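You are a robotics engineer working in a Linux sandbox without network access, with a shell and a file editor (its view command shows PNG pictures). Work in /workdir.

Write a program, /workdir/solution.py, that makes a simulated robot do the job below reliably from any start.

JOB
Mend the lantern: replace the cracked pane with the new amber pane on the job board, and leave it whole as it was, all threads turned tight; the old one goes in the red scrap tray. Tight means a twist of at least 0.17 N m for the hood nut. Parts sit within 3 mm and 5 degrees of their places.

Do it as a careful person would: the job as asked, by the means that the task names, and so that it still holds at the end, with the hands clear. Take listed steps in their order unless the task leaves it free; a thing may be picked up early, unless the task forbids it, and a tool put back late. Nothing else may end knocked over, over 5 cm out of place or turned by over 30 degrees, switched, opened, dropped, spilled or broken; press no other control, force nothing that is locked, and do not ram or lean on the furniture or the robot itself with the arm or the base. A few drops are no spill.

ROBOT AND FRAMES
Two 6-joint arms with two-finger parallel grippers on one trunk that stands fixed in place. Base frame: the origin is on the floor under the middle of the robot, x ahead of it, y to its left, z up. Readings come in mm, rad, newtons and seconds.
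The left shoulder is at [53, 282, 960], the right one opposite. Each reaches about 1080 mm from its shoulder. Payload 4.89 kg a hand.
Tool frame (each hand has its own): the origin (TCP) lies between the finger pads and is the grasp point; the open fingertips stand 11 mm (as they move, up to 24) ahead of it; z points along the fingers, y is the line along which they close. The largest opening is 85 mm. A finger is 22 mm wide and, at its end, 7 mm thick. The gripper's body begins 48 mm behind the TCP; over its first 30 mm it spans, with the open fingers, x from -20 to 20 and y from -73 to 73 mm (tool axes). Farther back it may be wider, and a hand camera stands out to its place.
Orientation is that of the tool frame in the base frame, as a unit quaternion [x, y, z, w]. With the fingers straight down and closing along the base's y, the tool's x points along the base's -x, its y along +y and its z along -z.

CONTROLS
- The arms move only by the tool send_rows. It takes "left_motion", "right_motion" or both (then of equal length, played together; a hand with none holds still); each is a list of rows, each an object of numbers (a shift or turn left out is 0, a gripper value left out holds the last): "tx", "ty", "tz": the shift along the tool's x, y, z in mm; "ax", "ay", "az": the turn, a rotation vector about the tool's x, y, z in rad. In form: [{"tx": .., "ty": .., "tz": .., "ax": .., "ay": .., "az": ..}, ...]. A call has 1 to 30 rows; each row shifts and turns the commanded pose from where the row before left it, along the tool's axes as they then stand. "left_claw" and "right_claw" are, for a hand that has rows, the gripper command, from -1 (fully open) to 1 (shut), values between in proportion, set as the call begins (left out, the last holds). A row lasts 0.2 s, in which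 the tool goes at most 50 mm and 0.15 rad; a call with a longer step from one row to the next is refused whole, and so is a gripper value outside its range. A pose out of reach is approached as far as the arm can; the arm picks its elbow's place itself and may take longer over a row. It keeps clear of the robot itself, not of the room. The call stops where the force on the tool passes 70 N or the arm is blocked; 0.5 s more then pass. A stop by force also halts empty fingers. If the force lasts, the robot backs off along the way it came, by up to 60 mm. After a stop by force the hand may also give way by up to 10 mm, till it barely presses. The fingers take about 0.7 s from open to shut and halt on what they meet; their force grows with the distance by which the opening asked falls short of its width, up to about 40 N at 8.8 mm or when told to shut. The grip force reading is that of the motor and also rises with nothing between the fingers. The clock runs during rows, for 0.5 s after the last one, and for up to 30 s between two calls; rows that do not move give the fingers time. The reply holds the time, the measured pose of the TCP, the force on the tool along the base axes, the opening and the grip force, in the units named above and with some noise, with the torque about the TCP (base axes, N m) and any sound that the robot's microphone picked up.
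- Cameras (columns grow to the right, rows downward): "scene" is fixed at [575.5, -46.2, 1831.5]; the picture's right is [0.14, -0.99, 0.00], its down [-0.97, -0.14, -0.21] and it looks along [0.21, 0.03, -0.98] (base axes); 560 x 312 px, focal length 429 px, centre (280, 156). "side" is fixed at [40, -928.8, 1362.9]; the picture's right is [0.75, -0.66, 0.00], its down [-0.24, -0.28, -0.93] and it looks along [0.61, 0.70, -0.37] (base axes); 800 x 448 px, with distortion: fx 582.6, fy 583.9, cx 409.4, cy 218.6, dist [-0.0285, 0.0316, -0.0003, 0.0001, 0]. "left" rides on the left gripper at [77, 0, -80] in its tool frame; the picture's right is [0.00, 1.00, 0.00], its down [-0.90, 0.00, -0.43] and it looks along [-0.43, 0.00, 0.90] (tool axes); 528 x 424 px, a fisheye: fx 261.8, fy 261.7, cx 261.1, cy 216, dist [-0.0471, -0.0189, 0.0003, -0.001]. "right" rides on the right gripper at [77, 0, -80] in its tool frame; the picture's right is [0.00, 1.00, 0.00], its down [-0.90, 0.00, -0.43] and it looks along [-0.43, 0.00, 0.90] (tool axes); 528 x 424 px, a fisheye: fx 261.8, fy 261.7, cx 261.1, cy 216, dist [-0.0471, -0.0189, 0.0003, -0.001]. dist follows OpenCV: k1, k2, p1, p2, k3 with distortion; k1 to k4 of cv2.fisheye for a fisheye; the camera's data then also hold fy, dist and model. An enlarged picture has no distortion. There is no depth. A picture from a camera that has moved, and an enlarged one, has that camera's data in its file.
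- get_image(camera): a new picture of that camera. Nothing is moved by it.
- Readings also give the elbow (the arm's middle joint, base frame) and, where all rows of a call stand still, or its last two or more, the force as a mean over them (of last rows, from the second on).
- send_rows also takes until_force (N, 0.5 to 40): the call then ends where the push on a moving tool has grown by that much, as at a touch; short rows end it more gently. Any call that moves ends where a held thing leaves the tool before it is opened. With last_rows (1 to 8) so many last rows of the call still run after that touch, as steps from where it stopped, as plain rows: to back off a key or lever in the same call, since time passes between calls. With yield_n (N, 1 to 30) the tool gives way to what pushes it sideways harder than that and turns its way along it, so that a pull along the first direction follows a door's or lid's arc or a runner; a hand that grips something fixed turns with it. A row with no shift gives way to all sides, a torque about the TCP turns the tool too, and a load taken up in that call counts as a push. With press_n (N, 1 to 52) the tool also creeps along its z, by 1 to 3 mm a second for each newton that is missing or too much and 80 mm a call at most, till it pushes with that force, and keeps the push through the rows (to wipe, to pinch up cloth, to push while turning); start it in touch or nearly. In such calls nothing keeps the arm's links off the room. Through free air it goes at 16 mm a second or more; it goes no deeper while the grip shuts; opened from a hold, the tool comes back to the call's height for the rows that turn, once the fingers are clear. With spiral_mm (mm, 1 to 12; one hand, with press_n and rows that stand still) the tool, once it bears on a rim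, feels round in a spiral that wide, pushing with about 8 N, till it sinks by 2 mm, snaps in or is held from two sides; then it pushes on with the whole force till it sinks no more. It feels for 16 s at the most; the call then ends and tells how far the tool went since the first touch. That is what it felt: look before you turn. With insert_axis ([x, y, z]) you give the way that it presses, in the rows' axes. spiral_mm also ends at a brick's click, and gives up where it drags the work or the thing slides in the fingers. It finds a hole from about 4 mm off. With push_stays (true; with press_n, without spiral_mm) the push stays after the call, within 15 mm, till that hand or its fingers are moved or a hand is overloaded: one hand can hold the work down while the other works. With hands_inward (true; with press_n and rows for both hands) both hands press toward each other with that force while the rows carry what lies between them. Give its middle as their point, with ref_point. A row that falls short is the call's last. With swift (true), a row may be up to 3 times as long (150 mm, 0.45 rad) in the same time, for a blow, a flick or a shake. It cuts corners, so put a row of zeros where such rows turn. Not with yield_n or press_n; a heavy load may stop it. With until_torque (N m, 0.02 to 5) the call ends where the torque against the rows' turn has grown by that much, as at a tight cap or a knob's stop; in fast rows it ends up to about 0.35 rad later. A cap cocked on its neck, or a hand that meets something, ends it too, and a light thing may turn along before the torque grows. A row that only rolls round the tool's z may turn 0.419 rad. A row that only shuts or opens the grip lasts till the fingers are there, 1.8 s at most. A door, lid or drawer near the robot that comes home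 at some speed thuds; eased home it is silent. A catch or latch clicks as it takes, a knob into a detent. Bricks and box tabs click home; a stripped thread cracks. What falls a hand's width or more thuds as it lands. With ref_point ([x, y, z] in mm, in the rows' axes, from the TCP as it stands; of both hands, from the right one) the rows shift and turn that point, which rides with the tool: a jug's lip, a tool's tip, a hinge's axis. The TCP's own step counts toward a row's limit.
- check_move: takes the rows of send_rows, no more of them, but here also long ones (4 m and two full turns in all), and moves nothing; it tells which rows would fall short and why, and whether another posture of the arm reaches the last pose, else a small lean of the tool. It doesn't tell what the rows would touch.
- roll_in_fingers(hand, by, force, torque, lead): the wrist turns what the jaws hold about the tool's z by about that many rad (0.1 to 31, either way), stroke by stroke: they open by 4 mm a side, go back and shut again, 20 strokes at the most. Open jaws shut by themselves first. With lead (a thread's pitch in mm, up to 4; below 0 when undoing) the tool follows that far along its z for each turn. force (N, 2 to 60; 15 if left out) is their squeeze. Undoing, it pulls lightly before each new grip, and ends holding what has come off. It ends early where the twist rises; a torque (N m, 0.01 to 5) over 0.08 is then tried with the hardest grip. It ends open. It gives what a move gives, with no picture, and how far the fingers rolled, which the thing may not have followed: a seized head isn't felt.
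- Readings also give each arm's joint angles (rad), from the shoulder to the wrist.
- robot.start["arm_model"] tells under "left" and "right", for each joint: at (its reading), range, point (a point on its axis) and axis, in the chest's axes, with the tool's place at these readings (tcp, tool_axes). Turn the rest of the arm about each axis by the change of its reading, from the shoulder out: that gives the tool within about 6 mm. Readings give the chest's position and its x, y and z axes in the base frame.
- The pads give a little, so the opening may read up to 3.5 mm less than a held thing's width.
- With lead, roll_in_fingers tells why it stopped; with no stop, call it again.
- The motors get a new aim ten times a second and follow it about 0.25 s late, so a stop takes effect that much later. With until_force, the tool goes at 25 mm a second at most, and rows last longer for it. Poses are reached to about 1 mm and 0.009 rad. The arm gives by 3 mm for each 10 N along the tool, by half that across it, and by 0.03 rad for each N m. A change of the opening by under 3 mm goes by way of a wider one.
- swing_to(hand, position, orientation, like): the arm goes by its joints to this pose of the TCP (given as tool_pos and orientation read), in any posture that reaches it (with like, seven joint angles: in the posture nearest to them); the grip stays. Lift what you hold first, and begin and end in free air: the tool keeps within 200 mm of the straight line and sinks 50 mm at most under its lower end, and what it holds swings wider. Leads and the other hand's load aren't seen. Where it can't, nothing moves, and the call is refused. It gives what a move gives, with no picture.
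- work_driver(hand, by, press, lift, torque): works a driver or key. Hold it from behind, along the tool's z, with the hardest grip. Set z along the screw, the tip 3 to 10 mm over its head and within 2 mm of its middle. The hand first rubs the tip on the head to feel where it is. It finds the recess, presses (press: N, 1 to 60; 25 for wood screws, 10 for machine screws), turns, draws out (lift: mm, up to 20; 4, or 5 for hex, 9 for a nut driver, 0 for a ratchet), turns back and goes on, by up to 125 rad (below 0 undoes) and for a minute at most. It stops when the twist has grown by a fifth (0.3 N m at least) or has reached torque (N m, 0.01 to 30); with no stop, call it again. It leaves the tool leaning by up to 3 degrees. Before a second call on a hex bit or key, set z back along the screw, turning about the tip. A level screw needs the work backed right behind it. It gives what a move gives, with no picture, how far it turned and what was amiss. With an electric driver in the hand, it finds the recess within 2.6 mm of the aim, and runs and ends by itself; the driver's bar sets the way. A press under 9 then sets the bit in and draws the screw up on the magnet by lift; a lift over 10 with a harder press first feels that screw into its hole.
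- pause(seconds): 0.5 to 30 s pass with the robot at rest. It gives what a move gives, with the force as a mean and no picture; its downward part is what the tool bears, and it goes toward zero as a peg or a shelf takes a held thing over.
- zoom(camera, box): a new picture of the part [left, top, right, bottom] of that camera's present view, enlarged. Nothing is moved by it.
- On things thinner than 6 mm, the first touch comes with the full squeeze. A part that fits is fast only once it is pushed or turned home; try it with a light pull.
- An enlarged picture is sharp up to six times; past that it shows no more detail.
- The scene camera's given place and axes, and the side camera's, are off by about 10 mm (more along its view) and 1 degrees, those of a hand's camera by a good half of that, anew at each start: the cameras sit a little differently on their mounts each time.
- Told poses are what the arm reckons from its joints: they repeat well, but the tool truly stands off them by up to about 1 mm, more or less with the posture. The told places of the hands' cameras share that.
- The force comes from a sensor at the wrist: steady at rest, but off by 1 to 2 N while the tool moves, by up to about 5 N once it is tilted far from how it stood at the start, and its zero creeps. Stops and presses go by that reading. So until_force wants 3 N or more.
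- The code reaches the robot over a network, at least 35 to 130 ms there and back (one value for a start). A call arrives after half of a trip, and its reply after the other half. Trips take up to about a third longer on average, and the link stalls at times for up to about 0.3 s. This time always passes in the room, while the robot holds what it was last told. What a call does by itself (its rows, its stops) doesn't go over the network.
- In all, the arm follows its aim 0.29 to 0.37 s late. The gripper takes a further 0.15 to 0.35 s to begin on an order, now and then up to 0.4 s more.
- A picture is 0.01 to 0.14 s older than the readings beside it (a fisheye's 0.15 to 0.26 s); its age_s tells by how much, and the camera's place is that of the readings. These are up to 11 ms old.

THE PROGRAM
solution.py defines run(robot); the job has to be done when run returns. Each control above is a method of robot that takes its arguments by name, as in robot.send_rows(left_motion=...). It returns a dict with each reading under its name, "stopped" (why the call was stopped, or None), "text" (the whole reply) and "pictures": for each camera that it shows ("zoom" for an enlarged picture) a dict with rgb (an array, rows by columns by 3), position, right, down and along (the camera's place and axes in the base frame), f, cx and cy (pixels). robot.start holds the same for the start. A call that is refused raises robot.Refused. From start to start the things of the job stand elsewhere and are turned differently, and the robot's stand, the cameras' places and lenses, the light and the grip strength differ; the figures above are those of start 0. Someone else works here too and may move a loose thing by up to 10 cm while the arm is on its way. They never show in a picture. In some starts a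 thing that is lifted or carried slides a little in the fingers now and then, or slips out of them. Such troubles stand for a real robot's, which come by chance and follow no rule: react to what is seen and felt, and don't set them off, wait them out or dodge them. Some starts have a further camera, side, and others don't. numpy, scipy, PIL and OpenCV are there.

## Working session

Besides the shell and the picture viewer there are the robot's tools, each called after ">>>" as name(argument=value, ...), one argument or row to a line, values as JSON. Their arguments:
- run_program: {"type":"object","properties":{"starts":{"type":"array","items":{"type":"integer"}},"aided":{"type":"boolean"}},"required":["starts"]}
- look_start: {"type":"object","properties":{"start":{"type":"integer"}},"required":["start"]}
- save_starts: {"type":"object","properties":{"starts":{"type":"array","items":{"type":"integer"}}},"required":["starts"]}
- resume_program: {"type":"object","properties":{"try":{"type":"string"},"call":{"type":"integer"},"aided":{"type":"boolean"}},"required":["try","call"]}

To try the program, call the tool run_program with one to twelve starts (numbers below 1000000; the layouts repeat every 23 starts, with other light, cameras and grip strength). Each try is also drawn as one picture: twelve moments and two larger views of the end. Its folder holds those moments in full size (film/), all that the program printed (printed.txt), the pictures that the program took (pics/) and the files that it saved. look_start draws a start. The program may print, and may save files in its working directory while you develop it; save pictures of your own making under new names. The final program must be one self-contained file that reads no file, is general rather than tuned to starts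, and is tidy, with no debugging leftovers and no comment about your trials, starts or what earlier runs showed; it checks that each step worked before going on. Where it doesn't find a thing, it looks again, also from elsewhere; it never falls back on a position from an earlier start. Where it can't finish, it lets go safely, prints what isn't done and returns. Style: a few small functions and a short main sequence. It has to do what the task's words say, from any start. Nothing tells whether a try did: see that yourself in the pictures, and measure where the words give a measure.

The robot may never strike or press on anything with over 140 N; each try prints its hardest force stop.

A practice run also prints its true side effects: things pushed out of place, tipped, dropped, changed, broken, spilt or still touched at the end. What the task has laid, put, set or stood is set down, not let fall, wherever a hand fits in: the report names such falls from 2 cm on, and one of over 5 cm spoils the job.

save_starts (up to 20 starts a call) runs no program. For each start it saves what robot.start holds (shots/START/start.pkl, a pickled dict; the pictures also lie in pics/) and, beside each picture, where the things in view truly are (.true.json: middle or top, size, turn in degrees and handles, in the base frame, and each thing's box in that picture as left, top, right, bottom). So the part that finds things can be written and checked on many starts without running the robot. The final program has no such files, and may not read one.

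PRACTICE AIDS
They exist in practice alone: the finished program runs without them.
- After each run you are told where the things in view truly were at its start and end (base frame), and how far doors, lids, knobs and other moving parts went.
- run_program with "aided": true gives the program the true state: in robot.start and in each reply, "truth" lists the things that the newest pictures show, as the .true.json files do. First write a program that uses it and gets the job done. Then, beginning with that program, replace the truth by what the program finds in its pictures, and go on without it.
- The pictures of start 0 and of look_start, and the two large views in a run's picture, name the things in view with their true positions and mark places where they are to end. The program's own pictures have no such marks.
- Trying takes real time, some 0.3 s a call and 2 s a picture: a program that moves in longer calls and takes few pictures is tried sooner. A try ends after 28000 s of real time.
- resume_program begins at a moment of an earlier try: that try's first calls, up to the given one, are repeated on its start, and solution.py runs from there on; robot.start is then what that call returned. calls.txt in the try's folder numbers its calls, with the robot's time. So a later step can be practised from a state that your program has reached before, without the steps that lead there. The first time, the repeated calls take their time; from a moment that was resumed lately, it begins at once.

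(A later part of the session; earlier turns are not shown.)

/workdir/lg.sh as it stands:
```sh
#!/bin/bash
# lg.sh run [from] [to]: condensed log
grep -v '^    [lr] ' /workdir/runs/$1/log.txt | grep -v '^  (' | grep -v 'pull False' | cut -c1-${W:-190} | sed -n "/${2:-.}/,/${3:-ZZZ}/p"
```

>>> run_program(
  starts=[104,105,106,107,108,109,110,111,112,113,114,115],
)

```text
start 104: the program ran to its end; ended at 939 s after 414 calls; force stops 0; side effects: none; picture: runs/031_start104/film.png
truly, at the start (base frame, mm): amber pane middle [865.0, 200.0, 812.0], turned -90.0 degrees; amber pane middle [825.0, -50.0, 828.0], turned 0.0 degrees; amber pane middle [825.0, 50.0, 828.0], turned 0.0 degrees; brass keeper middle [825.0, 0.0, 892.0], turned -90.0 degrees; lantern hood middle [825.0, 0.0, 923.0], turned -90.0 degrees; hood nut middle [775.0, 50.0, 908.0], turned -90.0 degrees; hood nut middle [875.0, -50.0, 908.0], turned -90.0 degrees; cracked pane middle [775.0, 0.0, 828.0], turned -90.0 degrees; red scrap tray top [845.0, -290.0, 759.0], turned -90.0 degrees
truly, at the end (base frame, mm): amber pane middle [776.0, -1.0, 828.0], turned -90.0 degrees; amber pane middle [826.0, -51.0, 828.0], turned 0.0 degrees; brass keeper middle [826.0, -2.0, 892.0], turned -90.0 degrees; lantern hood middle [826.0, -1.0, 923.0], turned -90.0 degrees; hood nut middle [775.0, 49.0, 908.0], turned -57.0 degrees; hood nut middle [876.0, -51.0, 908.0], turned -29.0 degrees; cracked pane middle [845.0, -315.0, 761.0], turned 180.0 degrees; red scrap tray top [845.0, -291.0, 759.0], turned -90.0 degrees; scrap tray middle [845.0, -291.0, 770.0], turned -90.0 degrees
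twist 0.3
The near nut is tight at 0.30 N m.
twist 0.32
The far nut is tight at 0.32 N m.
The lantern is mended.
t 938.9 pics 87 cpu 96

start 105: the program ran to its end; ended at 968 s after 423 calls; force stops 0; side effects: none; picture: runs/031_start105/film.png
truly, at the start (base frame, mm): amber pane middle [865.0, 200.0, 812.0], turned -90.0 degrees; amber pane middle [825.0, -50.0, 828.0], turned 0.0 degrees; brass keeper middle [825.0, 0.0, 892.0], turned -90.0 degrees; lantern hood middle [825.0, 0.0, 923.0], turned -90.0 degrees; hood nut middle [775.0, 50.0, 908.0], turned -90.0 degrees; hood nut middle [875.0, -50.0, 908.0], turned -90.0 degrees; cracked pane middle [775.0, 0.0, 828.0], turned -90.0 degrees; red scrap tray top [845.0, -290.0, 759.0], turned -90.0 degrees
truly, at the end (base frame, mm): amber pane middle [775.0, -1.0, 828.0], turned -90.0 degrees; amber pane middle [825.0, -51.0, 828.0], turned 0.0 degrees; brass keeper middle [826.0, -1.0, 892.0], turned -90.0 degrees; lantern hood middle [826.0, -1.0, 923.0], turned -90.0 degrees; hood nut middle [775.0, 49.0, 908.0], turned -96.0 degrees; hood nut middle [875.0, -51.0, 908.0], turned 5.0 degrees; cracked pane middle [845.0, -314.0, 761.0], turned 180.0 degrees; red scrap tray top [845.0, -290.0, 759.0], turned -90.0 degrees; scrap tray middle [845.0, -290.0, 770.0], turned -90.0 degrees
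twist 0.28
The near nut is tight at 0.28 N m.
twist 0.27
The far nut is tight at 0.27 N m.
The lantern is mended.
t 968.4 pics 87 cpu 98

start 106: the program ran to its end; ended at 940 s after 409 calls; force stops 0; side effects: none; picture: runs/031_start106/film.png
truly, at the start (base frame, mm): amber pane middle [865.0, 200.0, 812.0], turned -90.0 degrees; amber pane middle [825.0, -50.0, 828.0], turned 0.0 degrees; amber pane middle [825.0, 50.0, 828.0], turned 0.0 degrees; brass keeper middle [825.0, 0.0, 892.0], turned -90.0 degrees; lantern hood middle [825.0, 0.0, 923.0], turned -90.0 degrees; hood nut middle [775.0, 50.0, 908.0], turned -90.0 degrees; hood nut middle [875.0, -50.0, 908.0], turned -90.0 degrees; cracked pane middle [775.0, 0.0, 828.0], turned -90.0 degrees; red scrap tray top [845.0, -290.0, 759.0], turned -90.0 degrees; scrap tray middle [845.0, -290.0, 770.0], turned -90.0 degrees; lantern frame middle [824.0, 0.0, 830.0], turned -90.0 degrees; job board middle [795.0, 0.0, 755.0], turned -90.0 degrees
truly, at the end (base frame, mm): amber pane middle [775.0, -1.0, 828.0], turned -90.0 degrees; amber pane middle [825.0, -51.0, 828.0], turned 0.0 degrees; brass keeper middle [825.0, -1.0, 892.0], turned -90.0 degrees; lantern hood middle [826.0, -1.0, 923.0], turned -90.0 degrees; hood nut middle [775.0, 49.0, 908.0], turned -37.0 degrees; hood nut middle [875.0, -52.0, 908.0], turned -1.0 degrees; cracked pane middle [846.0, -314.0, 761.0], turned 180.0 degrees; red scrap tray top [845.0, -290.0, 759.0], turned -90.0 degrees; scrap tray middle [845.0, -290.0, 770.0], turned -90.0 degrees
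twist 0.25
The near nut is tight at 0.25 N m.
twist 0.26
The far nut is tight at 0.26 N m.
The lantern is mended.
t 939.9 pics 83 cpu 86

start 107: the program ran to its end; ended at 863 s after 398 calls; force stops 0; side effects: none; picture: runs/031_start107/film.png
truly, at the start (base frame, mm): amber pane middle [865.0, 150.0, 812.0], turned -90.0 degrees; amber pane middle [825.0, -100.0, 828.0], turned 0.0 degrees; amber pane middle [825.0, 0.0, 828.0], turned 0.0 degrees; brass keeper middle [825.0, -50.0, 892.0], turned -90.0 degrees; lantern hood middle [825.0, -50.0, 923.0], turned -90.0 degrees; hood nut middle [775.0, 0.0, 908.0], turned -90.0 degrees; hood nut middle [875.0, -100.0, 908.0], turned -90.0 degrees; cracked pane middle [775.0, -50.0, 828.0], turned -90.0 degrees; red scrap tray top [845.0, -340.0, 759.0], turned -90.0 degrees
truly, at the end (base frame, mm): amber pane middle [776.0, -49.0, 828.0], turned -90.0 degrees; amber pane middle [825.0, -100.0, 828.0], turned 0.0 degrees; amber pane middle [876.0, -50.0, 828.0], turned -90.0 degrees; amber pane middle [826.0, 0.0, 828.0], turned 0.0 degrees; brass keeper middle [826.0, -50.0, 892.0], turned -90.0 degrees; lantern hood middle [826.0, -50.0, 923.0], turned -90.0 degrees; hood nut middle [776.0, 0.0, 908.0], turned -39.0 degrees; hood nut middle [875.0, -101.0, 908.0], turned 0.0 degrees; cracked pane middle [847.0, -364.0, 761.0], turned -179.0 degrees; red scrap tray top [845.0, -340.0, 759.0], turned -90.0 degrees; scrap tray middle [845.0, -340.0, 770.0], turned -90.0 degrees
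twist 0.25
The near nut is tight at 0.25 N m.
twist 0.26
The far nut is tight at 0.26 N m.
The lantern is mended.
t 863.0 pics 81 cpu 80

start 108: the program ran to its end; ended at 1248 s after 473 calls; force stops 0; side effects: none; picture: runs/031_start108/film.png
truly, at the start (base frame, mm): amber pane middle [865.0, 250.0, 812.0], turned -90.0 degrees; amber pane middle [825.0, 0.0, 828.0], turned 0.0 degrees; amber pane middle [825.0, 100.0, 828.0], turned 0.0 degrees; brass keeper middle [825.0, 50.0, 892.0], turned -90.0 degrees; lantern hood middle [825.0, 50.0, 923.0], turned -90.0 degrees; hood nut middle [775.0, 100.0, 908.0], turned -90.0 degrees; hood nut middle [875.0, 0.0, 908.0], turned -90.0 degrees; cracked pane middle [775.0, 50.0, 828.0], turned -90.0 degrees; red scrap tray top [845.0, -240.0, 759.0], turned -90.0 degrees; scrap tray middle [845.0, -240.0, 770.0], turned -90.0 degrees
truly, at the end (base frame, mm): amber pane middle [775.0, 48.0, 828.0], turned -90.0 degrees; amber pane middle [825.0, -2.0, 828.0], turned 0.0 degrees; amber pane middle [826.0, 98.0, 828.0], turned 0.0 degrees; brass keeper middle [826.0, 48.0, 892.0], turned -90.0 degrees; lantern hood middle [826.0, 48.0, 923.0], turned -90.0 degrees; hood nut middle [616.0, -8.0, 747.0], turned 167.0 degrees; hood nut middle [712.0, -79.0, 762.0], turned -158.0 degrees; cracked pane middle [847.0, -264.0, 761.0], turned -180.0 degrees; red scrap tray top [845.0, -240.0, 759.0], turned -90.0 degrees; lantern frame middle [825.0, 48.0, 830.0], turned -90.0 degrees; job board middle [795.0, 50.0, 755.0], turned -90.0 degrees
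the near nut slipped out of the fingers
the near nut slipped out of the fingers
the near nut is no longer where it was
the near nut is no longer where it was
the near nut is no longer where it was
the near nut is no longer where it was
the near nut is no longer where it was
the near nut is no longer where it was
the near nut is no longer where it was
the near nut is no longer where it was
the near nut is no longer where it was
the fingers missed the near nut
cannot find the near nut
giving up; not done: screw_on near nut, screw_on far nut
t 1248.2 pics 146 cpu 280

start 109: the program ran to its end; ended at 904 s after 405 calls; force stops 0; side effects: none; picture: runs/031_start109/film.png
truly, at the start (base frame, mm): amber pane middle [865.0, 300.0, 812.0], turned -90.0 degrees; amber pane middle [825.0, 50.0, 828.0], turned 0.0 degrees; amber pane middle [825.0, 150.0, 828.0], turned 0.0 degrees; brass keeper middle [825.0, 100.0, 892.0], turned -90.0 degrees; lantern hood middle [825.0, 100.0, 923.0], turned -90.0 degrees; hood nut middle [775.0, 150.0, 908.0], turned -90.0 degrees; hood nut middle [875.0, 50.0, 908.0], turned -90.0 degrees; cracked pane middle [775.0, 100.0, 828.0], turned -90.0 degrees; red scrap tray top [845.0, -190.0, 759.0], turned -90.0 degrees
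truly, at the end (base frame, mm): amber pane middle [774.0, 101.0, 828.0], turned -91.0 degrees; amber pane middle [824.0, 50.0, 828.0], turned 0.0 degrees; brass keeper middle [825.0, 100.0, 892.0], turned -90.0 degrees; lantern hood middle [824.0, 100.0, 923.0], turned -90.0 degrees; hood nut middle [775.0, 150.0, 908.0], turned -28.0 degrees; hood nut middle [874.0, 50.0, 908.0], turned 13.0 degrees; cracked pane middle [848.0, -166.0, 761.0], turned 180.0 degrees; red scrap tray top [845.0, -190.0, 759.0], turned -90.0 degrees
twist 0.26
The near nut is tight at 0.26 N m.
twist 0.29
The far nut is tight at 0.29 N m.
The lantern is mended.
t 904.5 pics 83 cpu 87

start 110: the program ran to its end; ended at 990 s after 430 calls; force stops 0; side effects: none; picture: runs/031_start110/film.png
truly, at the start (base frame, mm): amber pane middle [865.0, 150.0, 812.0], turned -90.0 degrees; amber pane middle [825.0, -100.0, 828.0], turned 0.0 degrees; amber pane middle [825.0, 0.0, 828.0], turned 0.0 degrees; brass keeper middle [825.0, -50.0, 892.0], turned -90.0 degrees; lantern hood middle [825.0, -50.0, 923.0], turned -90.0 degrees; hood nut middle [775.0, 0.0, 908.0], turned -90.0 degrees; hood nut middle [875.0, -100.0, 908.0], turned -90.0 degrees; cracked pane middle [775.0, -50.0, 828.0], turned -90.0 degrees; red scrap tray top [845.0, -340.0, 759.0], turned -90.0 degrees
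truly, at the end (base frame, mm): amber pane middle [775.0, -50.0, 828.0], turned -90.0 degrees; amber pane middle [825.0, -100.0, 828.0], turned 0.0 degrees; brass keeper middle [825.0, -49.0, 892.0], turned -90.0 degrees; lantern hood middle [825.0, -50.0, 923.0], turned -90.0 degrees; hood nut middle [775.0, 0.0, 908.0], turned -57.0 degrees; hood nut middle [875.0, -100.0, 908.0], turned 4.0 degrees; cracked pane middle [846.0, -365.0, 761.0], turned 180.0 degrees; red scrap tray top [845.0, -340.0, 759.0], turned -90.0 degrees; scrap tray middle [845.0, -340.0, 770.0], turned -90.0 degrees
the fingers missed the near nut
twist 0.27
The near nut is tight at 0.27 N m.
twist 0.24
The far nut is tight at 0.24 N m.
The lantern is mended.
t 990.0 pics 89 cpu 103

start 111: the program ran to its end; ended at 932 s after 412 calls; force stops 0; side effects: none; picture: runs/031_start111/film.png
truly, at the start (base frame, mm): amber pane middle [865.0, 200.0, 812.0], turned -90.0 degrees; amber pane middle [825.0, -50.0, 828.0], turned 0.0 degrees; amber pane middle [825.0, 50.0, 828.0], turned 0.0 degrees; brass keeper middle [825.0, 0.0, 892.0], turned -90.0 degrees; lantern hood middle [825.0, 0.0, 923.0], turned -90.0 degrees; hood nut middle [775.0, 50.0, 908.0], turned -90.0 degrees; hood nut middle [875.0, -50.0, 908.0], turned -90.0 degrees; cracked pane middle [775.0, 0.0, 828.0], turned -90.0 degrees; red scrap tray top [845.0, -290.0, 759.0], turned -90.0 degrees
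truly, at the end (base frame, mm): amber pane middle [776.0, -1.0, 828.0], turned -90.0 degrees; amber pane middle [826.0, -51.0, 828.0], turned 0.0 degrees; brass keeper middle [827.0, -1.0, 892.0], turned -90.0 degrees; lantern hood middle [827.0, -1.0, 923.0], turned -90.0 degrees; hood nut middle [776.0, 49.0, 908.0], turned -48.0 degrees; hood nut middle [876.0, -51.0, 908.0], turned 2.0 degrees; cracked pane middle [845.0, -314.0, 761.0], turned 180.0 degrees; red scrap tray top [845.0, -290.0, 759.0], turned -90.0 degrees; scrap tray middle [845.0, -290.0, 770.0], turned -90.0 degrees
twist 0.25
The near nut is tight at 0.25 N m.
twist 0.26
The far nut is tight at 0.26 N m.
The lantern is mended.
t 931.5 pics 83 cpu 89

start 112: the program ran to its end; ended at 1039 s after 456 calls; force stops 0; side effects: none; picture: runs/031_start112/film.png
truly, at the start (base frame, mm): amber pane middle [865.0, 300.0, 812.0], turned -90.0 degrees; amber pane middle [825.0, 50.0, 828.0], turned 0.0 degrees; amber pane middle [825.0, 150.0, 828.0], turned 0.0 degrees; brass keeper middle [825.0, 100.0, 892.0], turned -90.0 degrees; lantern hood middle [825.0, 100.0, 923.0], turned -90.0 degrees; hood nut middle [775.0, 150.0, 908.0], turned -90.0 degrees; hood nut middle [875.0, 50.0, 908.0], turned -90.0 degrees; cracked pane middle [775.0, 100.0, 828.0], turned -90.0 degrees; red scrap tray top [845.0, -190.0, 759.0], turned -90.0 degrees
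truly, at the end (base frame, mm): amber pane middle [774.0, 101.0, 828.0], turned -90.0 degrees; amber pane middle [824.0, 51.0, 828.0], turned 0.0 degrees; brass keeper middle [823.0, 101.0, 892.0], turned -90.0 degrees; lantern hood middle [824.0, 100.0, 923.0], turned -90.0 degrees; hood nut middle [774.0, 151.0, 908.0], turned -59.0 degrees; hood nut middle [873.0, 50.0, 908.0], turned 12.0 degrees; cracked pane middle [847.0, -165.0, 761.0], turned -180.0 degrees; red scrap tray top [845.0, -189.0, 759.0], turned -90.0 degrees
the near nut slipped out of the fingers
twist 0.29
The near nut is tight at 0.29 N m.
twist 0.27
The far nut is tight at 0.27 N m.
The lantern is mended.
t 1038.7 pics 94 cpu 113

start 113: the program ran to its end; ended at 893 s after 403 calls; force stops 0; side effects: none; picture: runs/031_start113/film.png
truly, at the start (base frame, mm): amber pane middle [865.0, 200.0, 812.0], turned -90.0 degrees; amber pane middle [825.0, -50.0, 828.0], turned 0.0 degrees; amber pane middle [825.0, 50.0, 828.0], turned 0.0 degrees; brass keeper middle [825.0, 0.0, 892.0], turned -90.0 degrees; lantern hood middle [825.0, 0.0, 923.0], turned -90.0 degrees; hood nut middle [775.0, 50.0, 908.0], turned -90.0 degrees; hood nut middle [875.0, -50.0, 908.0], turned -90.0 degrees; cracked pane middle [775.0, 0.0, 828.0], turned -90.0 degrees; red scrap tray top [845.0, -290.0, 759.0], turned -90.0 degrees
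truly, at the end (base frame, mm): amber pane middle [775.0, -2.0, 828.0], turned -90.0 degrees; amber pane middle [825.0, -53.0, 828.0], turned 0.0 degrees; brass keeper middle [825.0, -3.0, 892.0], turned -90.0 degrees; lantern hood middle [826.0, -3.0, 923.0], turned -90.0 degrees; hood nut middle [775.0, 47.0, 908.0], turned -96.0 degrees; hood nut middle [876.0, -52.0, 908.0], turned 3.0 degrees; cracked pane middle [848.0, -314.0, 761.0], turned -180.0 degrees; red scrap tray top [845.0, -290.0, 759.0], turned -90.0 degrees; scrap tray middle [845.0, -290.0, 770.0], turned -90.0 degrees
twist 0.28
The near nut is tight at 0.28 N m.
twist 0.26
The far nut is tight at 0.26 N m.
The lantern is mended.
t 893.1 pics 82 cpu 83

start 114: the program ran to its end; ended at 1372 s after 553 calls; force stops 0; side effects: none; picture: runs/031_start114/film.png
truly, at the start (base frame, mm): amber pane middle [865.0, 200.0, 812.0], turned -90.0 degrees; amber pane middle [825.0, -50.0, 828.0], turned 0.0 degrees; amber pane middle [825.0, 50.0, 828.0], turned 0.0 degrees; brass keeper middle [825.0, 0.0, 892.0], turned -90.0 degrees; lantern hood middle [825.0, 0.0, 923.0], turned -90.0 degrees; hood nut middle [775.0, 50.0, 908.0], turned -90.0 degrees; hood nut middle [875.0, -50.0, 908.0], turned -90.0 degrees; cracked pane middle [775.0, 0.0, 828.0], turned -90.0 degrees; red scrap tray top [845.0, -290.0, 759.0], turned -90.0 degrees
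truly, at the end (base frame, mm): amber pane middle [775.0, -1.0, 828.0], turned -90.0 degrees; amber pane middle [825.0, -50.0, 828.0], turned 0.0 degrees; brass keeper middle [825.0, 1.0, 892.0], turned -90.0 degrees; lantern hood middle [825.0, 0.0, 923.0], turned -90.0 degrees; hood nut middle [775.0, 50.0, 908.0], turned -48.0 degrees; hood nut middle [710.0, -129.0, 762.0], turned -44.0 degrees; cracked pane middle [844.0, -315.0, 761.0], turned 180.0 degrees; red scrap tray top [845.0, -291.0, 759.0], turned -90.0 degrees; lantern frame middle [824.0, 0.0, 830.0], turned -90.0 degrees; job board middle [795.0, 0.0, 755.0], turned -90.0 degrees; scrap tray middle [845.0, -291.0, 770.0], turned -90.0 degrees; lantern leaflet middle [1105.0, -181.0, 873.0], turned -89.0 degrees
twist 0.27
The near nut is tight at 0.27 N m.
giving up; not done: screw_on near nut, screw_on far nut
t 1371.6 pics 122 cpu 172

start 115: the program ran to its end; ended at 1287 s after 686 calls; force stops 0; side effects: none; picture: runs/031_start115/film.png
truly, at the start (base frame, mm): amber pane middle [865.0, 250.0, 812.0], turned -90.0 degrees; amber pane middle [825.0, 0.0, 828.0], turned 0.0 degrees; amber pane middle [825.0, 100.0, 828.0], turned 0.0 degrees; brass keeper middle [825.0, 50.0, 892.0], turned -90.0 degrees; lantern hood middle [825.0, 50.0, 923.0], turned -90.0 degrees; hood nut middle [775.0, 100.0, 908.0], turned -90.0 degrees; hood nut middle [875.0, 0.0, 908.0], turned -90.0 degrees; cracked pane middle [775.0, 50.0, 828.0], turned -90.0 degrees; red scrap tray top [845.0, -240.0, 759.0], turned -90.0 degrees
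truly, at the end (base frame, mm): amber pane middle [865.0, 250.0, 812.0], turned -90.0 degrees; amber pane middle [825.0, 0.0, 828.0], turned 0.0 degrees; amber pane middle [824.0, 100.0, 828.0], turned 0.0 degrees; brass keeper middle [824.0, 49.0, 892.0], turned -90.0 degrees; lantern hood middle [813.0, 86.0, 929.0], turned -89.0 degrees; hood nut middle [695.0, 81.0, 762.0], turned 177.0 degrees; hood nut middle [710.0, -80.0, 762.0], turned -154.0 degrees; cracked pane middle [774.0, 49.0, 828.0], turned -90.0 degrees; red scrap tray top [845.0, -240.0, 759.0], turned -90.0 degrees; lantern frame middle [824.0, 50.0, 830.0], turned -90.0 degrees; job board middle [795.0, 50.0, 755.0], turned -90.0 degrees; scrap tray middle [845.0, -240.0, 770.0], turned -90.0 degrees
the hood slipped out of the fingers
cannot find the hood
cannot find the hood
cannot find the hood
cannot find the hood
cannot find the hood
cannot find the hood
cannot find the hood
cannot find the hood
cannot find the hood
cannot find the hood
cannot find the hood
cannot find the hood
cannot find the hood
giving up; not done: park hood, park keeper, scrap cracked pane, fit_in new pane, fit_in keeper, fit_in hood, screw_on near nut, screw_on far nut
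t 1286.7 pics 412 cpu 612
```

```bash
cd /workdir; W=200 ./lg.sh 031_start114 '== screw_on near nut' | grep -v "^    [lr] t=" | head -70
```

```text
== screw_on near nut
  identify near nut True #66 0.95 0.95 0.95 0.93 [695.7  29.4 755.5  -0.    0.  -21.5] -> [695.9  29.6 755.5   0.    0.  -21.4] 
  identify lantern True #67 0.73 0.73 0.73 0.73 [825.7   0.2 755.6  -0.1  -0.1   0.4] -> [826.   -0.1 755.6  -0.2  -0.1   0.4] 
  stroke left -18 150
  spot near nut 68 [-130.  -18.    0.]
  plan near nut ('left', (-21, 15), (-30, 15), array([696. , -18.1, 755.6,   0. ,   0. ,   0. ]))
  sight near nut True #69 0.81 [695.9  29.6 755.5   0.    0.    8.5] 
  identify near nut True #70 0.93 0.92 0.92 0.91 [696.  -18.1 755.6   0.    0.    0. ] -> [697.6 -18.5 755.5   0.    0.  -12. ] 
  identify lantern True #71 0.72 0.72 0.71 0.71 [826.   -0.1 755.6  -0.2  -0.1   0.4] -> [826.3  -0.2 755.6  -0.2  -0.1   0.5] 
  stroke left -18 150
  spot near nut 72 [-130.   30.    0.]
  plan near nut ('left', (-27, 15), (-30, 15), array([696.3,  29.8, 755.6,   0. ,   0. , 180. ]))
  sight near nut True #73 0.81 [ 697.4  -18.1  755.5   -0.     0.  -177.2] 
  identify near nut True #74 0.94 0.92 0.92 0.91 [696.3  29.8 755.6   0.    0.  180. ] -> [ 696.3   30.1  755.5   -0.     0.  -167.3] 
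  identify lantern True #75 0.73 0.73 0.73 0.73 [826.3  -0.2 755.6  -0.2  -0.1   0.5] -> [826.1  -0.5 755.6  -0.2  -0.1   0.6] 
  stroke left -18 150
  spot near nut 76 [-130.  -18.    0.]
  plan near nut ('left', (-32, 15), (-30, 15), array([696.1, -18.5, 755.6,   0. ,   0. ,   0. ]))
  sight near nut True #77 0.81 [695.9  30.  755.5  -0.    0.   -2.2] 
  identify near nut True #78 0.94 0.92 0.91 0.91 [696.1 -18.5 755.6   0.    0.    0. ] -> [695.5 -19.3 755.5  -0.    0.  -12.3] 
  identify lantern True #79 0.74 0.74 0.74 0.74 [826.1  -0.5 755.6  -0.2  -0.1   0.6] -> [825.8  -0.3 755.6  -0.3  -0.1   0.5] 
  stroke left -18 150
  spot near nut 80 [-130.   30.    0.]
  plan near nut ('left', (-27, 15), (-30, 15), array([695.8,  29.7, 755.6,   0. ,   0. , 180. ]))
  sight near nut True #81 0.81 [ 695.4  -19.1  755.5   -0.    -0.  -177.6] 
  identify near nut True #82 0.96 0.96 0.94 0.92 [695.8  29.7 755.6   0.    0.  180. ] -> [ 696.3   29.2  755.5   -0.    -0.  -168.3] 
  identify lantern True #83 0.73 0.73 0.73 0.73 [825.8  -0.3 755.6  -0.3  -0.1   0.5] -> [826.3   0.1 755.5  -0.2  -0.1   0.5] 
  stroke left -18 150
  spot near nut 84 [-130.  -18.    0.]
  plan near nut ('left', (-33, 15), (-30, 15), array([696.3, -17.9, 755.5,   0. ,   0. ,   0. ]))
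  sight near nut True #85 0.81 [695.5  29.1 755.5  -0.    0.   -3.2] 
  identify near nut True #86 0.93 0.93 0.92 0.91 [696.3 -17.9 755.5   0.    0.    0. ] -> [698.  -17.6 755.5   0.    0.  -11.7] 
  identify lantern True #87 0.73 0.73 0.73 0.73 [826.3   0.1 755.5  -0.2  -0.1   0.5] -> [825.6  -0.1 755.6  -0.2  -0.    0.6] 
  stroke left -18 150
  spot near nut 88 [-130.   30.    0.]
  plan near nut ('left', (-27, 15), (-30, 15), array([695.6,  29.9, 755.6,   0. ,   0. , 180. ]))
  sight near nut True #89 0.82 [ 697.5  -17.7  755.5    0.     0.  -177. ] 
  identify near nut True #90 0.93 0.93 0.93 0.90 [695.6  29.9 755.6   0.    0.  180. ] -> [ 696.    29.9  755.5   -0.    -0.  -168.4] 
  identify lantern True #91 0.73 0.73 0.73 0.73 [825.6  -0.1 755.6  -0.2  -0.    0.6] -> [826.   -0.3 755.6  -0.2  -0.1   0.5] 
  stroke left -18 150
  spot near nut 92 [-130.  -18.    0.]
  plan near nut ('left', (-33, 15), (-30, 15), array([696. , -18.3, 755.6,   0. ,   0. ,   0. ]))
  sight near nut True #93 0.81 [695.7  30.2 755.5  -0.    0.   -3.2] 
  identify near nut True #94 0.92 0.92 0.91 0.91 [696.  -18.3 755.6   0.    0.    0. ] -> [696.7 -19.2 755.5  -0.    0.  -11.9] 
  identify lantern True #95 0.73 0.73 0.73 0.73 [826.   -0.3 755.6  -0.2  -0.1   0.5] -> [825.9   0.  755.6  -0.2  -0.1   0.5] 
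  stroke left -18 150
  spot near nut 96 [-130.   30.    0.]
  plan near nut ('left', (-27, 15), (-30, 15), array([695.9,  30. , 755.6,   0. ,   0. , 180. ]))
  sight near nut True #97 0.81 [ 696.4  -19.2  755.5   -0.     0.  -177.1] 
  identify near nut True #98 0.93 0.92 0.92 0.91 [695.9  30.  755.6   0.    0.  180. ] -> [ 695.6   29.4  755.5   -0.    -0.  -167.8] 
  identify lantern True #99 0.75 0.75 0.75 0.75 [825.9   0.  755.6  -0.2  -0.1   0.5] -> [826.2  -0.9 755.7  -0.2  -0.1   0.4] 
  stroke left -18 150
  spot near nut 100 [-130.  -18.    0.]
  plan near nut ('left', (-33, 15), (-30, 15), array([696.2, -18.9, 755.7,   0. ,   0. ,   0. ]))
  sight near nut True #101 0.80 [695.3  29.5 755.5  -0.    0.   -2.7] 
  identify near nut True #102 0.94 0.93 0.93 0.89 [696.2 -18.9 755.7   0.    0.    0. ] -> [695.8 -19.6 755.5  -0.    0.  -12.5] 
  identify lantern True #103 0.72 0.72 0.72 0.72 [826.2  -0.9 755.7  -0.2  -0.1   0.4] -> [825.5  -0.4 755.6  -0.2  -0.    0.4] 
  stroke left -18 150
  spot near nut 104 [-130.   30.    0.]
  plan near nut ('left', (-28, 15), (-30, 15), array([695.5,  29.6, 755.6,   0. ,   0. , 180. ]))
  sight near nut True #105 0.81 [ 695.6  -19.3  755.5   -0.     0.  -177.7] 
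  identify near nut True #106 0.95 0.92 0.92 0.91 [695.5  29.6 755.6   0.    0.  180. ] -> [696.1  29.4 755.5   0.   -0.  168.6] 
  identify lantern True #107 0.72 0.72 0.71 0.71 [825.5  -0.4 755.6  -0.2  -0.    0.4] -> [826.9  -0.7 755.6  -0.2  -0.1   0.4] 
  stroke left -18 150
  spot near nut 108 [-130.  -18.    0.]
  plan near nut ('left', (-26, 15), (-30, 15), array([696.9, -18.7, 755.6,   0. ,   0. ,   0. ]))
  sight near nut True #109 0.81 [696.   29.1 755.5   0.    0.    4. ] 
  identify near nut True #110 0.95 0.95 0.92 0.92 [696.9 -18.7 755.6   0.    0.    0. ] -> [697.4 -18.7 755.5  -0.    0.   -4.5] 
  identify lantern True #111 0.74 0.74 0.74 0.74 [826.9  -0.7 755.6  -0.2  -0.1   0.4] -> [826.   -0.5 755.6  -0.3  -0.1   0.4] 
  stroke left -18 150
```

```bash
cd /workdir && grep -v "^    [lr] t=\|^  (" runs/031_start108/log.txt | sed -n '/== park near nut/,/== park hood/p;/== screw_on near nut/,$p' | cut -c1-190 | head -120
```

```text
== park near nut
  identify lantern True #22 0.69 0.69 0.69 0.69 [825.9  50.3 755.6  -0.   -0.3   0.4] -> [825.9  48.9 755.5  -0.   -0.4   0.3] 
  sight near nut True #23 0.85 [774.8  98.4 901.2  -0.   -0.4   0.3] 
  spot near nut 24 [-130.   30.    0.]
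  stroke left -14 150
  sight near nut True #25 0.84 [775.7  99.2 901.2   0.   -0.  -14.3] 
  pull False
  pull False
  pull False
  pull False
  pull True
  identify near nut True #26 0.93 0.93 0.93 0.92 [695.9  78.9 755.5   0.    0.  -17.5] -> [696.1  78.5 755.5  -0.    0.  -18. ] 
== park hood
== screw_on near nut
  identify near nut True #67 0.92 0.92 0.92 0.90 [696.1  78.5 755.5  -0.    0.  -18. ] -> [695.7  78.9 755.5  -0.    0.  -17.3] 
  identify lantern True #68 0.71 0.71 0.71 0.71 [826.5  49.  755.6  -0.1  -0.2   0.3] -> [826.2  48.8 755.7  -0.1  -0.2   0.1] 
  stroke left -14 150
  spot near nut 69 [-130.  -18.    0.]
  plan near nut ('left', (-17, 15), (-30, 15), array([696.2,  30.8, 755.7,   0. ,   0. , 180. ]))
  sight near nut True #70 0.76 [ 695.4   79.   755.5   -0.     0.  -167.3] 
TROUBLE the near nut slipped out of the fingers
  identify near nut True #71 0.94 0.92 0.91 0.90 [ 695.4   79.   755.5   -0.     0.  -167.3] -> [ 695.4   82.8  755.5   -0.     0.  -167.2] 
  identify lantern True #72 0.71 0.71 0.71 0.71 [826.2  48.8 755.7  -0.1  -0.2   0.1] -> [827.   48.6 755.7  -0.2  -0.3   0.2] 
  stroke left -14 150
  spot near nut 73 [-130.  -14.    0.]
  plan near nut ('left', (-17, 15), (-30, 15), array([697. ,  34.6, 755.7,   0. ,   0. , 180. ]))
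  sight near nut True #74 0.78 [ 695.4   83.   755.5   -0.     0.  -167.1] 
  identify near nut True #75 0.93 0.92 0.92 0.90 [697.   34.6 755.7   0.    0.  180. ] -> [697.1  34.8 755.5   0.   -0.  168.1] 
  identify lantern True #76 0.70 0.70 0.70 0.70 [827.   48.6 755.7  -0.2  -0.3   0.2] -> [826.6  48.8 755.7  -0.1  -0.2   0.2] 
  stroke left -14 150
  spot near nut 77 [-130.   34.    0.]
  plan near nut ('left', (-27, 15), (-30, 15), array([696.6,  82.8, 755.7,   0. ,   0. , 180. ]))
  sight near nut True #78 0.76 [ 697.    34.5  755.5   -0.     0.  -176.9] 
TROUBLE the near nut slipped out of the fingers
  identify near nut False #79 0.02 0.02 0.02 0.02 [ 697.    34.5  755.5   -0.     0.  -176.9] -> [ 697.    34.5  755.5   -0.     0.  -176.9] 
  identify near nut False #81 0.75 0.75 0.74 0.65 [613.9  -9.4 755.5   0.    0.    0. ] -> [ 697.    34.5  755.5   -0.     0.  -176.9] 
  identify near nut False #82 0.31 0.31 0.31 0.30 [ 818.9 -254.4  755.5    0.     0.     0. ] -> [ 697.    34.5  755.5   -0.     0.  -176.9] 
  identify near nut False #83 0.34 0.32 0.31 0.31 [ 718.9 -134.4  895.5    0.     0.     0. ] -> [ 697.    34.5  755.5   -0.     0.  -176.9] 
  identify near nut False #84 0.29 0.28 0.28 0.28 [848.9 275.6 755.5   0.    0.    0. ] -> [ 697.    34.5  755.5   -0.     0.  -176.9] 
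  hunt near nut False #84 0.29 0.28 0.28 0.28
  identify near nut False #86 0.52 0.42 0.41 0.38 [627.2   4.2 755.5   0.    0.    0. ] -> [ 697.    34.5  755.5   -0.     0.  -176.9] 
  identify near nut False #87 0.37 0.35 0.35 0.35 [857.2 224.2 755.5   0.    0.    0. ] -> [ 697.    34.5  755.5   -0.     0.  -176.9] 
  identify near nut False #88 0.00 0.00 0.00 0.00 [777.2 -25.8 895.5   0.    0.    0. ] -> [ 697.    34.5  755.5   -0.     0.  -176.9] 
  identify near nut False #89 0.42 0.39 0.39 0.39 [857.2 274.2 755.5   0.    0.    0. ] -> [ 697.    34.5  755.5   -0.     0.  -176.9] 
  hunt near nut False #89 0.42 0.39 0.39 0.39
  identify near nut True #91 0.74 0.66 0.65 0.63 [617.   -6.8 755.5   0.    0.    0. ] -> [615.5  -8.2 755.5  -0.    0.   -0.8] 
  hunt near nut True #91 0.74 0.66 0.65 0.63
  identify lantern True #92 0.69 0.69 0.69 0.69 [826.6  48.8 755.7  -0.1  -0.2   0.2] -> [826.6  49.2 755.7  -0.1  -0.2   0.3] 
  stroke left -14 150
  sight near nut False #93 0.34 [615.5  -8.2 755.5  -0.    0.  -30.8] 
TROUBLE the near nut is no longer where it was
  identify near nut True #94 0.81 0.75 0.74 0.73 [615.5  -8.2 755.5  -0.    0.  -30.8] -> [610.8 -10.9 755.5  -0.   -0.  -42.3] 
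  identify lantern True #95 0.74 0.74 0.74 0.74 [826.6  49.2 755.7  -0.1  -0.2   0.3] -> [827.1  48.7 755.7  -0.2  -0.3   0.2] 
  stroke left -14 150
  sight near nut False #96 0.40 [610.8 -10.9 755.5  -0.    0.  -27.3] 
TROUBLE the near nut is no longer where it was
  identify near nut True #97 0.75 0.75 0.73 0.73 [610.8 -10.9 755.5  -0.    0.  -27.3] -> [610.5 -11.2 755.5  -0.    0.  -26.8] 
  identify lantern True #98 0.71 0.71 0.71 0.71 [827.1  48.7 755.7  -0.2  -0.3   0.2] -> [826.8  48.8 755.7  -0.2  -0.3   0.3] 
  stroke left -14 150
  sight near nut False #99 0.15 [610.5 -11.2 755.5  -0.   -0.  -56.8] 
TROUBLE the near nut is no longer where it was
  identify near nut True #100 0.78 0.74 0.73 0.73 [610.5 -11.2 755.5  -0.   -0.  -56.8] -> [610.1 -11.2 755.5  -0.   -0.  -56.2] 
  identify lantern True #101 0.69 0.69 0.69 0.69 [826.8  48.8 755.7  -0.2  -0.3   0.3] -> [826.6  48.8 755.7  -0.1  -0.2   0.2] 
  stroke left -14 150
  sight near nut False #102 0.20 [610.1 -11.2 755.5  -0.   -0.  -56.2] 
TROUBLE the near nut is no longer where it was
  identify near nut True #103 0.76 0.76 0.74 0.74 [610.1 -11.2 755.5  -0.   -0.  -56.2] -> [610.5 -11.1 755.5  -0.   -0.  -56.5] 
  identify lantern True #104 0.72 0.72 0.72 0.72 [826.6  48.8 755.7  -0.1  -0.2   0.2] -> [827.   48.6 755.7  -0.2  -0.3   0.3] 
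  stroke left -14 150
  sight near nut False #105 0.37 [610.5 -11.1 755.5  -0.    0.    3.5] 
TROUBLE the near nut is no longer where it was
  identify near nut True #106 0.75 0.75 0.75 0.75 [610.5 -11.1 755.5  -0.    0.    3.5] -> [611.1 -11.4 755.5  -0.    0.    3.9] 
  identify lantern True #107 0.71 0.71 0.70 0.70 [827.   48.6 755.7  -0.2  -0.3   0.3] -> [826.3  48.7 755.7  -0.2  -0.2   0.2] 
  stroke left -14 150
  sight near nut False #108 0.38 [611.1 -11.4 755.5  -0.    0.    3.9] 
TROUBLE the near nut is no longer where it was
  identify near nut True #109 0.75 0.74 0.74 0.73 [611.1 -11.4 755.5  -0.    0.    3.9] -> [610.5 -11.2 755.6  -0.    0.   16.6] 
  identify lantern True #110 0.71 0.71 0.71 0.71 [826.3  48.7 755.7  -0.2  -0.2   0.2] -> [826.7  48.5 755.7  -0.2  -0.2   0.2] 
  stroke left -14 150
  sight near nut False #111 0.40 [610.5 -11.2 755.6  -0.   -0.  -88.4] 
TROUBLE the near nut is no longer where it was
  identify near nut True #112 0.75 0.75 0.75 0.74 [610.5 -11.2 755.6  -0.   -0.  -88.4] -> [ 610.3  -11.2  755.5   -0.    -0.  -100.6] 
  identify lantern True #113 0.69 0.69 0.69 0.69 [826.7  48.5 755.7  -0.2  -0.2   0.2] -> [826.3  48.6 755.7  -0.2  -0.2   0.2] 
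  stroke left -14 150
  sight near nut False #114 0.34 [610.3 -11.2 755.5  -0.   -0.  -85.6] 
TROUBLE the near nut is no longer where it was
  identify near nut True #115 0.76 0.75 0.75 0.73 [610.3 -11.2 755.5  -0.   -0.  -85.6] -> [610.6 -11.4 755.6  -0.1  -0.  -85.3] 
  identify lantern True #116 0.71 0.71 0.71 0.71 [826.3  48.6 755.7  -0.2  -0.2   0.2] -> [826.1  48.7 755.7  -0.2  -0.2   0.2] 
  stroke left -14 150
  sight near nut False #117 0.37 [610.6 -11.4 755.6  -0.1   0.  -25.3] 
TROUBLE the near nut is no longer where it was
  identify near nut True #118 0.76 0.75 0.75 0.73 [610.6 -11.4 755.6  -0.1   0.  -25.3] -> [610.7 -11.6 755.6  -0.1   0.  -24.8] 
  identify lantern True #119 0.72 0.72 0.72 0.72 [826.1  48.7 755.7  -0.2  -0.2   0.2] -> [826.5  48.6 755.6  -0.2  -0.3   0.3] 
  stroke left -14 150
  sight near nut True #120 0.46 [610.  -14.6 755.5  -0.1   0.   35.3] 
TROUBLE the fingers missed the near nut
  identify near nut False #121 0.92 0.87 0.87 0.84 [610.  -14.6 755.5  -0.1   0.   35.3] -> [610.  -14.6 755.5  -0.1   0.   35.3] 
  identify near nut False #123 0.55 0.54 0.54 0.53 [623.    4.4 755.5   0.    0.    0. ] -> [610.  -14.6 755.5  -0.1   0.   35.3] 
  identify near nut False #124 0.43 0.43 0.42 0.42 [858.  274.4 755.5   0.    0.    0. ] -> [610.  -14.6 755.5  -0.1   0.   35.3] 
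  identify near nut False #125 0.39 0.37 0.36 0.35 [858.  224.4 755.5   0.    0.    0. ] -> [610.  -14.6 755.5  -0.1   0.   35.3] 
  identify near nut False #126 0.52 0.49 0.46 0.40 [803.  249.4 895.5   0.    0.    0. ] -> [610.  -14.6 755.5  -0.1   0.   35.3] 
  hunt near nut False #126 0.52 0.49 0.46 0.40
  identify near nut False #128 0.86 0.84 0.83 0.79 [613.   -5.2 755.5   0.    0.    0. ] -> [610.  -14.6 755.5  -0.1   0.   35.3] 
  identify near nut False #129 0.36 0.33 0.32 0.32 [ 863.  -230.2  755.5    0.     0.     0. ] -> [610.  -14.6 755.5  -0.1   0.   35.3] 
  identify near nut False #130 0.35 0.34 0.34 0.33 [ 718.  -125.2  895.5    0.     0.     0. ] -> [610.  -14.6 755.5  -0.1   0.   35.3] 
  identify near nut False #131 0.35 0.33 0.32 0.32 [ 848.  -215.2  755.5    0.     0.     0. ] -> [610.  -14.6 755.5  -0.1   0.   35.3] 
  hunt near nut False #131 0.35 0.33 0.32 0.32
  identify near nut False #133 0.79 0.70 0.69 0.64 [620.  -15.2 755.5   0.    0.    0. ] -> [610.  -14.6 755.5  -0.1   0.   35.3] 
  identify near nut False #134 0.35 0.33 0.31 0.31 [ 865.  -295.2  755.5    0.     0.     0. ] -> [610.  -14.6 755.5  -0.1   0.   35.3] 
  identify near nut False #135 0.42 0.42 0.37 0.36 [ 845.  -220.2  755.5    0.     0.     0. ] -> [610.  -14.6 755.5  -0.1   0.   35.3] 
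  identify near nut False #136 0.38 0.38 0.38 0.36 [ 870.  -265.2  755.5    0.     0.     0. ] -> [610.  -14.6 755.5  -0.1   0.   35.3] 
  hunt near nut False #136 0.38 0.38 0.38 0.36
  identify near nut False #138 0.78 0.72 0.72 0.55 [615.  -20.2 755.5   0.    0.    0. ] -> [610.  -14.6 755.5  -0.1   0.   35.3] 
  identify near nut False #139 0.34 0.31 0.31 0.31 [ 860.  -295.2  755.5    0.     0.     0. ] -> [610.  -14.6 755.5  -0.1   0.   35.3] 
  identify near nut False #140 0.42 0.40 0.40 0.40 [ 870.  -270.2  755.5    0.     0.     0. ] -> [610.  -14.6 755.5  -0.1   0.   35.3] 
  identify near nut False #141 0.40 0.39 0.39 0.38 [ 835.  -275.2  755.5    0.     0.     0. ] -> [610.  -14.6 755.5  -0.1   0.   35.3] 
  hunt near nut False #141 0.40 0.39 0.39 0.38
  identify near nut False #143 0.41 0.40 0.34 0.33 [858.3 274.3 755.5   0.    0.    0. ] -> [610.  -14.6 755.5  -0.1   0.   35.3] 
  identify near nut False #144 0.33 0.31 0.31 0.29 [853.3 224.3 755.5   0.    0.    0. ] -> [610.  -14.6 755.5  -0.1   0.   35.3] 
  identify near nut False #145 0.36 0.35 0.34 0.34 [773.3 329.3 895.5   0.    0.    0. ] -> [610.  -14.6 755.5  -0.1   0.   35.3] 
```

```bash
cd /workdir && sed -n '/== park hood/,$p' runs/031_start115/log.txt | cut -c1-200 | head -70
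```

```text
== park hood
    l t=337.4 n=7 [792.9, 50.1, 1003.3] F [0.0, -0.1, -0.3] Tz 0.01 op 85.0 {'t_claw': -1.0} 
  (hunt #26 0.95 0.93 0.92 0.90
  identify lantern True #27 0.73 0.73 0.73 0.73 [824.4  49.4 755.5  -0.   -0.1  -0.3] -> [823.9  48.4 755.5  -0.1  -0.1  -0.1] 
  sight hood True #28 0.73 [823.7  48.7 897.5  -0.1  -0.1  -0. ] 
    l t=342.3 n=12 [734.6, 364.2, 1002.9] F [0.7, -0.7, -0.9] Tz -0.01 op 85.0 {'t_claw': -1.0} 
  spot hood 29 [-118.  315.    0.]
  plan hood ('left', (0, 10), (0, 10), array([705.9, 363.4, 755.5,   0. ,   0. ,   0. ]))
    l t=348.1 n=12 [819.2, 49.5, 1015.6] F [-0.3, -0.5, -0.8] Tz 0.02 op 39.8 {'t_claw': 0.07} 
  sight hood True #30 0.73 [823.7  48.6 897.6  -0.1  -0.1   0. ] 
    l t=350.7 n=3 [819.3, 49.8, 983.5] F [-0.1, -1.2, -0.6] Tz 0.04 op 39.8 {'_force': 8.0} 
    l t=352.0 n=3 [820.7, 48.2, 983.7] F [0.1, -0.9, -0.6] Tz 0.05 op 39.8  
    l t=353.9 n=6 [820.7, 48.3, 958.9] F [0.3, -0.9, -0.9] Tz 0.06 op 39.8 {'_force': 4.0} 
    l t=355.3 n=1 [820.7, 48.4, 959.0] F [0.6, -0.7, -0.6] Tz 0.06 op 23.8 {'t_claw': 1.0} 
    l t=357.4 n=6 [821.1, 48.3, 982.7] F [0.4, -1.1, -3.7] Tz 0.04 op 23.8 {'_force': 8.0} 
    l t=359.9 n=18 [770.2, 186.2, 983.2] F [0.0, -0.5, -0.9] Tz 0.01 op 0.0  ['stopped in row 10 (left hand): the held thing left the tool; the commanded pose is now the measured one']
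TROUBLE the hood slipped out of the fingers
    l t=361.4 n=2 [770.2, 184.7, 983.0] F [-0.1, -1.0, -1.7] Tz 0.04 op 12.1 {'t_claw': 0.72} 
    l t=362.4 n=1 [770.0, 184.7, 990.1] F [0.4, -1.6, -1.1] Tz 0.04 op 12.1 {'_force': 15.0} 
    l t=365.8 n=8 [793.8, 48.3, 1003.4] F [0.3, -0.5, -0.8] Tz 0.0 op 85.0 {'t_claw': -1.0} 
  (hunt #30 0.73
  identify hood False #31 0.32 0.31 0.30 0.27 [823.7  48.6 897.6  -0.1  -0.1   0. ] -> [823.7  48.6 897.6  -0.1  -0.1   0. ] 
    l t=368.8 n=8 [740.1, 185.7, 1003.0] F [0.0, -0.5, -0.7] Tz -0.01 op 85.0 {'t_claw': -1.0} 
  (hunt #32 0.36 0.30 0.22 0.12
  identify hood False #33 0.32 0.32 0.32 0.32 [697.8 398.4 755.4   0.    0.  -90. ] -> [823.7  48.6 897.6  -0.1  -0.1   0. ] 
  (hunt #33 0.32 0.32 0.32 0.32
  identify hood False #34 0.26 0.26 0.25 0.25 [667.8 398.4 755.4   0.    0.    0. ] -> [823.7  48.6 897.6  -0.1  -0.1   0. ] 
  (hunt #34 0.26 0.26 0.25 0.25
  identify hood False #35 0.23 0.19 0.18 0.17 [707.8 -61.6 895.4   0.    0.    0. ] -> [823.7  48.6 897.6  -0.1  -0.1   0. ] 
  hunt hood False #35 0.23 0.19 0.18 0.17
    l t=378.6 n=7 [794.1, 268.5, 1003.4] F [-0.2, -0.5, -0.6] Tz -0.02 op 85.0 {'t_claw': -1.0} 
  (hunt #36 0.40 0.37 0.30 0.29
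  identify hood False #37 0.41 0.41 0.41 0.41 [732.  316.2 895.4   0.    0.  -90. ] -> [823.7  48.6 897.6  -0.1  -0.1   0. ] 
  (hunt #37 0.41 0.41 0.41 0.41
  identify hood False #38 0.34 0.34 0.34 0.34 [697.  401.2 755.4   0.    0.  -90. ] -> [823.7  48.6 897.6  -0.1  -0.1   0. ] 
  (hunt #38 0.34 0.34 0.34 0.34
  identify hood False #39 0.30 0.30 0.16 0.13 [697.  -28.8 755.4   0.    0.    0. ] -> [823.7  48.6 897.6  -0.1  -0.1   0. ] 
  (hunt #39 0.30 0.30 0.16 0.13
  identify hood False #40 0.27 0.25 0.13 0.11 [692.   96.2 755.4   0.    0.   84. ] -> [823.7  48.6 897.6  -0.1  -0.1   0. ] 
  hunt hood False #40 0.27 0.25 0.13 0.11
    l t=388.8 n=10 [663.4, 48.7, 1003.8] F [0.8, -0.4, -0.8] Tz 0.0 op 85.0 {'t_claw': -1.0} 
  (hunt #41 0.43 0.39 0.36 0.35
  identify hood False #42 0.36 0.35 0.33 0.32 [ 676.1 -118.8  895.4    0.     0.     0. ] -> [823.7  48.6 897.6  -0.1  -0.1   0. ] 
  (hunt #42 0.36 0.35 0.33 0.32
  identify hood False #43 0.36 0.36 0.34 0.34 [676.1 221.2 895.4   0.    0.  -90. ] -> [823.7  48.6 897.6  -0.1  -0.1   0. ] 
  (hunt #43 0.36 0.36 0.34 0.34
  identify hood False #44 0.31 0.31 0.29 0.25 [661.1 351.2 895.4   0.    0.   -6. ] -> [823.7  48.6 897.6  -0.1  -0.1   0. ] 
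  (hunt #44 0.31 0.31 0.29 0.25
  identify hood False #45 0.33 0.28 0.28 0.28 [821.1  46.2 755.4   0.    0.  -90. ] -> [823.7  48.6 897.6  -0.1  -0.1   0. ] 
  hunt hood False #45 0.33 0.28 0.28 0.28
    l t=400.0 n=12 [539.7, 339.8, 1077.5] F [-0.2, -0.9, -0.9] Tz 0.02 op 85.0  
    r t=403.0 n=11 [794.8, -172.2, 1002.1] F [0.4, -0.1, 0.2] Tz -0.01 op 85.0 {'t_claw': -1.0} 
  (hunt #46 0.39 0.38 0.24 0.24
  identify hood False #47 0.43 0.42 0.30 0.29 [813.4  96.  895.4   0.    0.  -90. ] -> [823.7  48.6 897.6  -0.1  -0.1   0. ] 
  (hunt #47 0.43 0.42 0.30 0.29
  identify hood False #48 0.33 0.33 0.33 0.33 [ 693.4 -299.   755.4    0.     0.     0. ] -> [823.7  48.6 897.6  -0.1  -0.1   0. ] 
  (hunt #48 0.33 0.33 0.33 0.33
  identify hood False #49 0.26 0.26 0.24 0.24 [698.4  51.  755.4   0.    0.    0. ] -> [823.7  48.6 897.6  -0.1  -0.1   0. ] 
  (hunt #49 0.26 0.26 0.24 0.24
  identify hood False #50 0.21 0.21 0.21 0.21 [698.4  91.  755.4   0.    0.  -90. ] -> [823.7  48.6 897.6  -0.1  -0.1   0. ] 
  hunt hood False #50 0.21 0.21 0.21 0.21
    r t=414.4 n=8 [734.7, -301.6, 1002.2] F [1.0, 0.6, 0.6] Tz 0.02 op 85.0 {'t_claw': -1.0} 
  (hunt #51 0.43 0.39 0.35 0.30
  identify hood False #52 0.43 0.42 0.41 0.41 [ 693.3 -303.4  755.4    0.     0.     0. ] -> [823.7  48.6 897.6  -0.1  -0.1   0. ] 
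  (hunt #52 0.43 0.42 0.41 0.41
  identify hood False #53 0.34 0.32 0.31 0.31 [538.3 -28.4 755.4   0.    0.    0. ] -> [823.7  48.6 897.6  -0.1  -0.1   0. ] 
  (hunt #53 0.34 0.32 0.31 0.31
  identify hood False #54 0.28 0.28 0.27 0.27 [538.3  -3.4 755.4   0.    0.    0. ] -> [823.7  48.6 897.6  -0.1  -0.1   0. ] 
  (hunt #54 0.28 0.28 0.27 0.27
  identify hood False #55 0.57 0.44 0.40 0.37 [ 928.3 -293.4  895.4    0.     0.     0. ] -> [823.7  48.6 897.6  -0.1  -0.1   0. ] 
```

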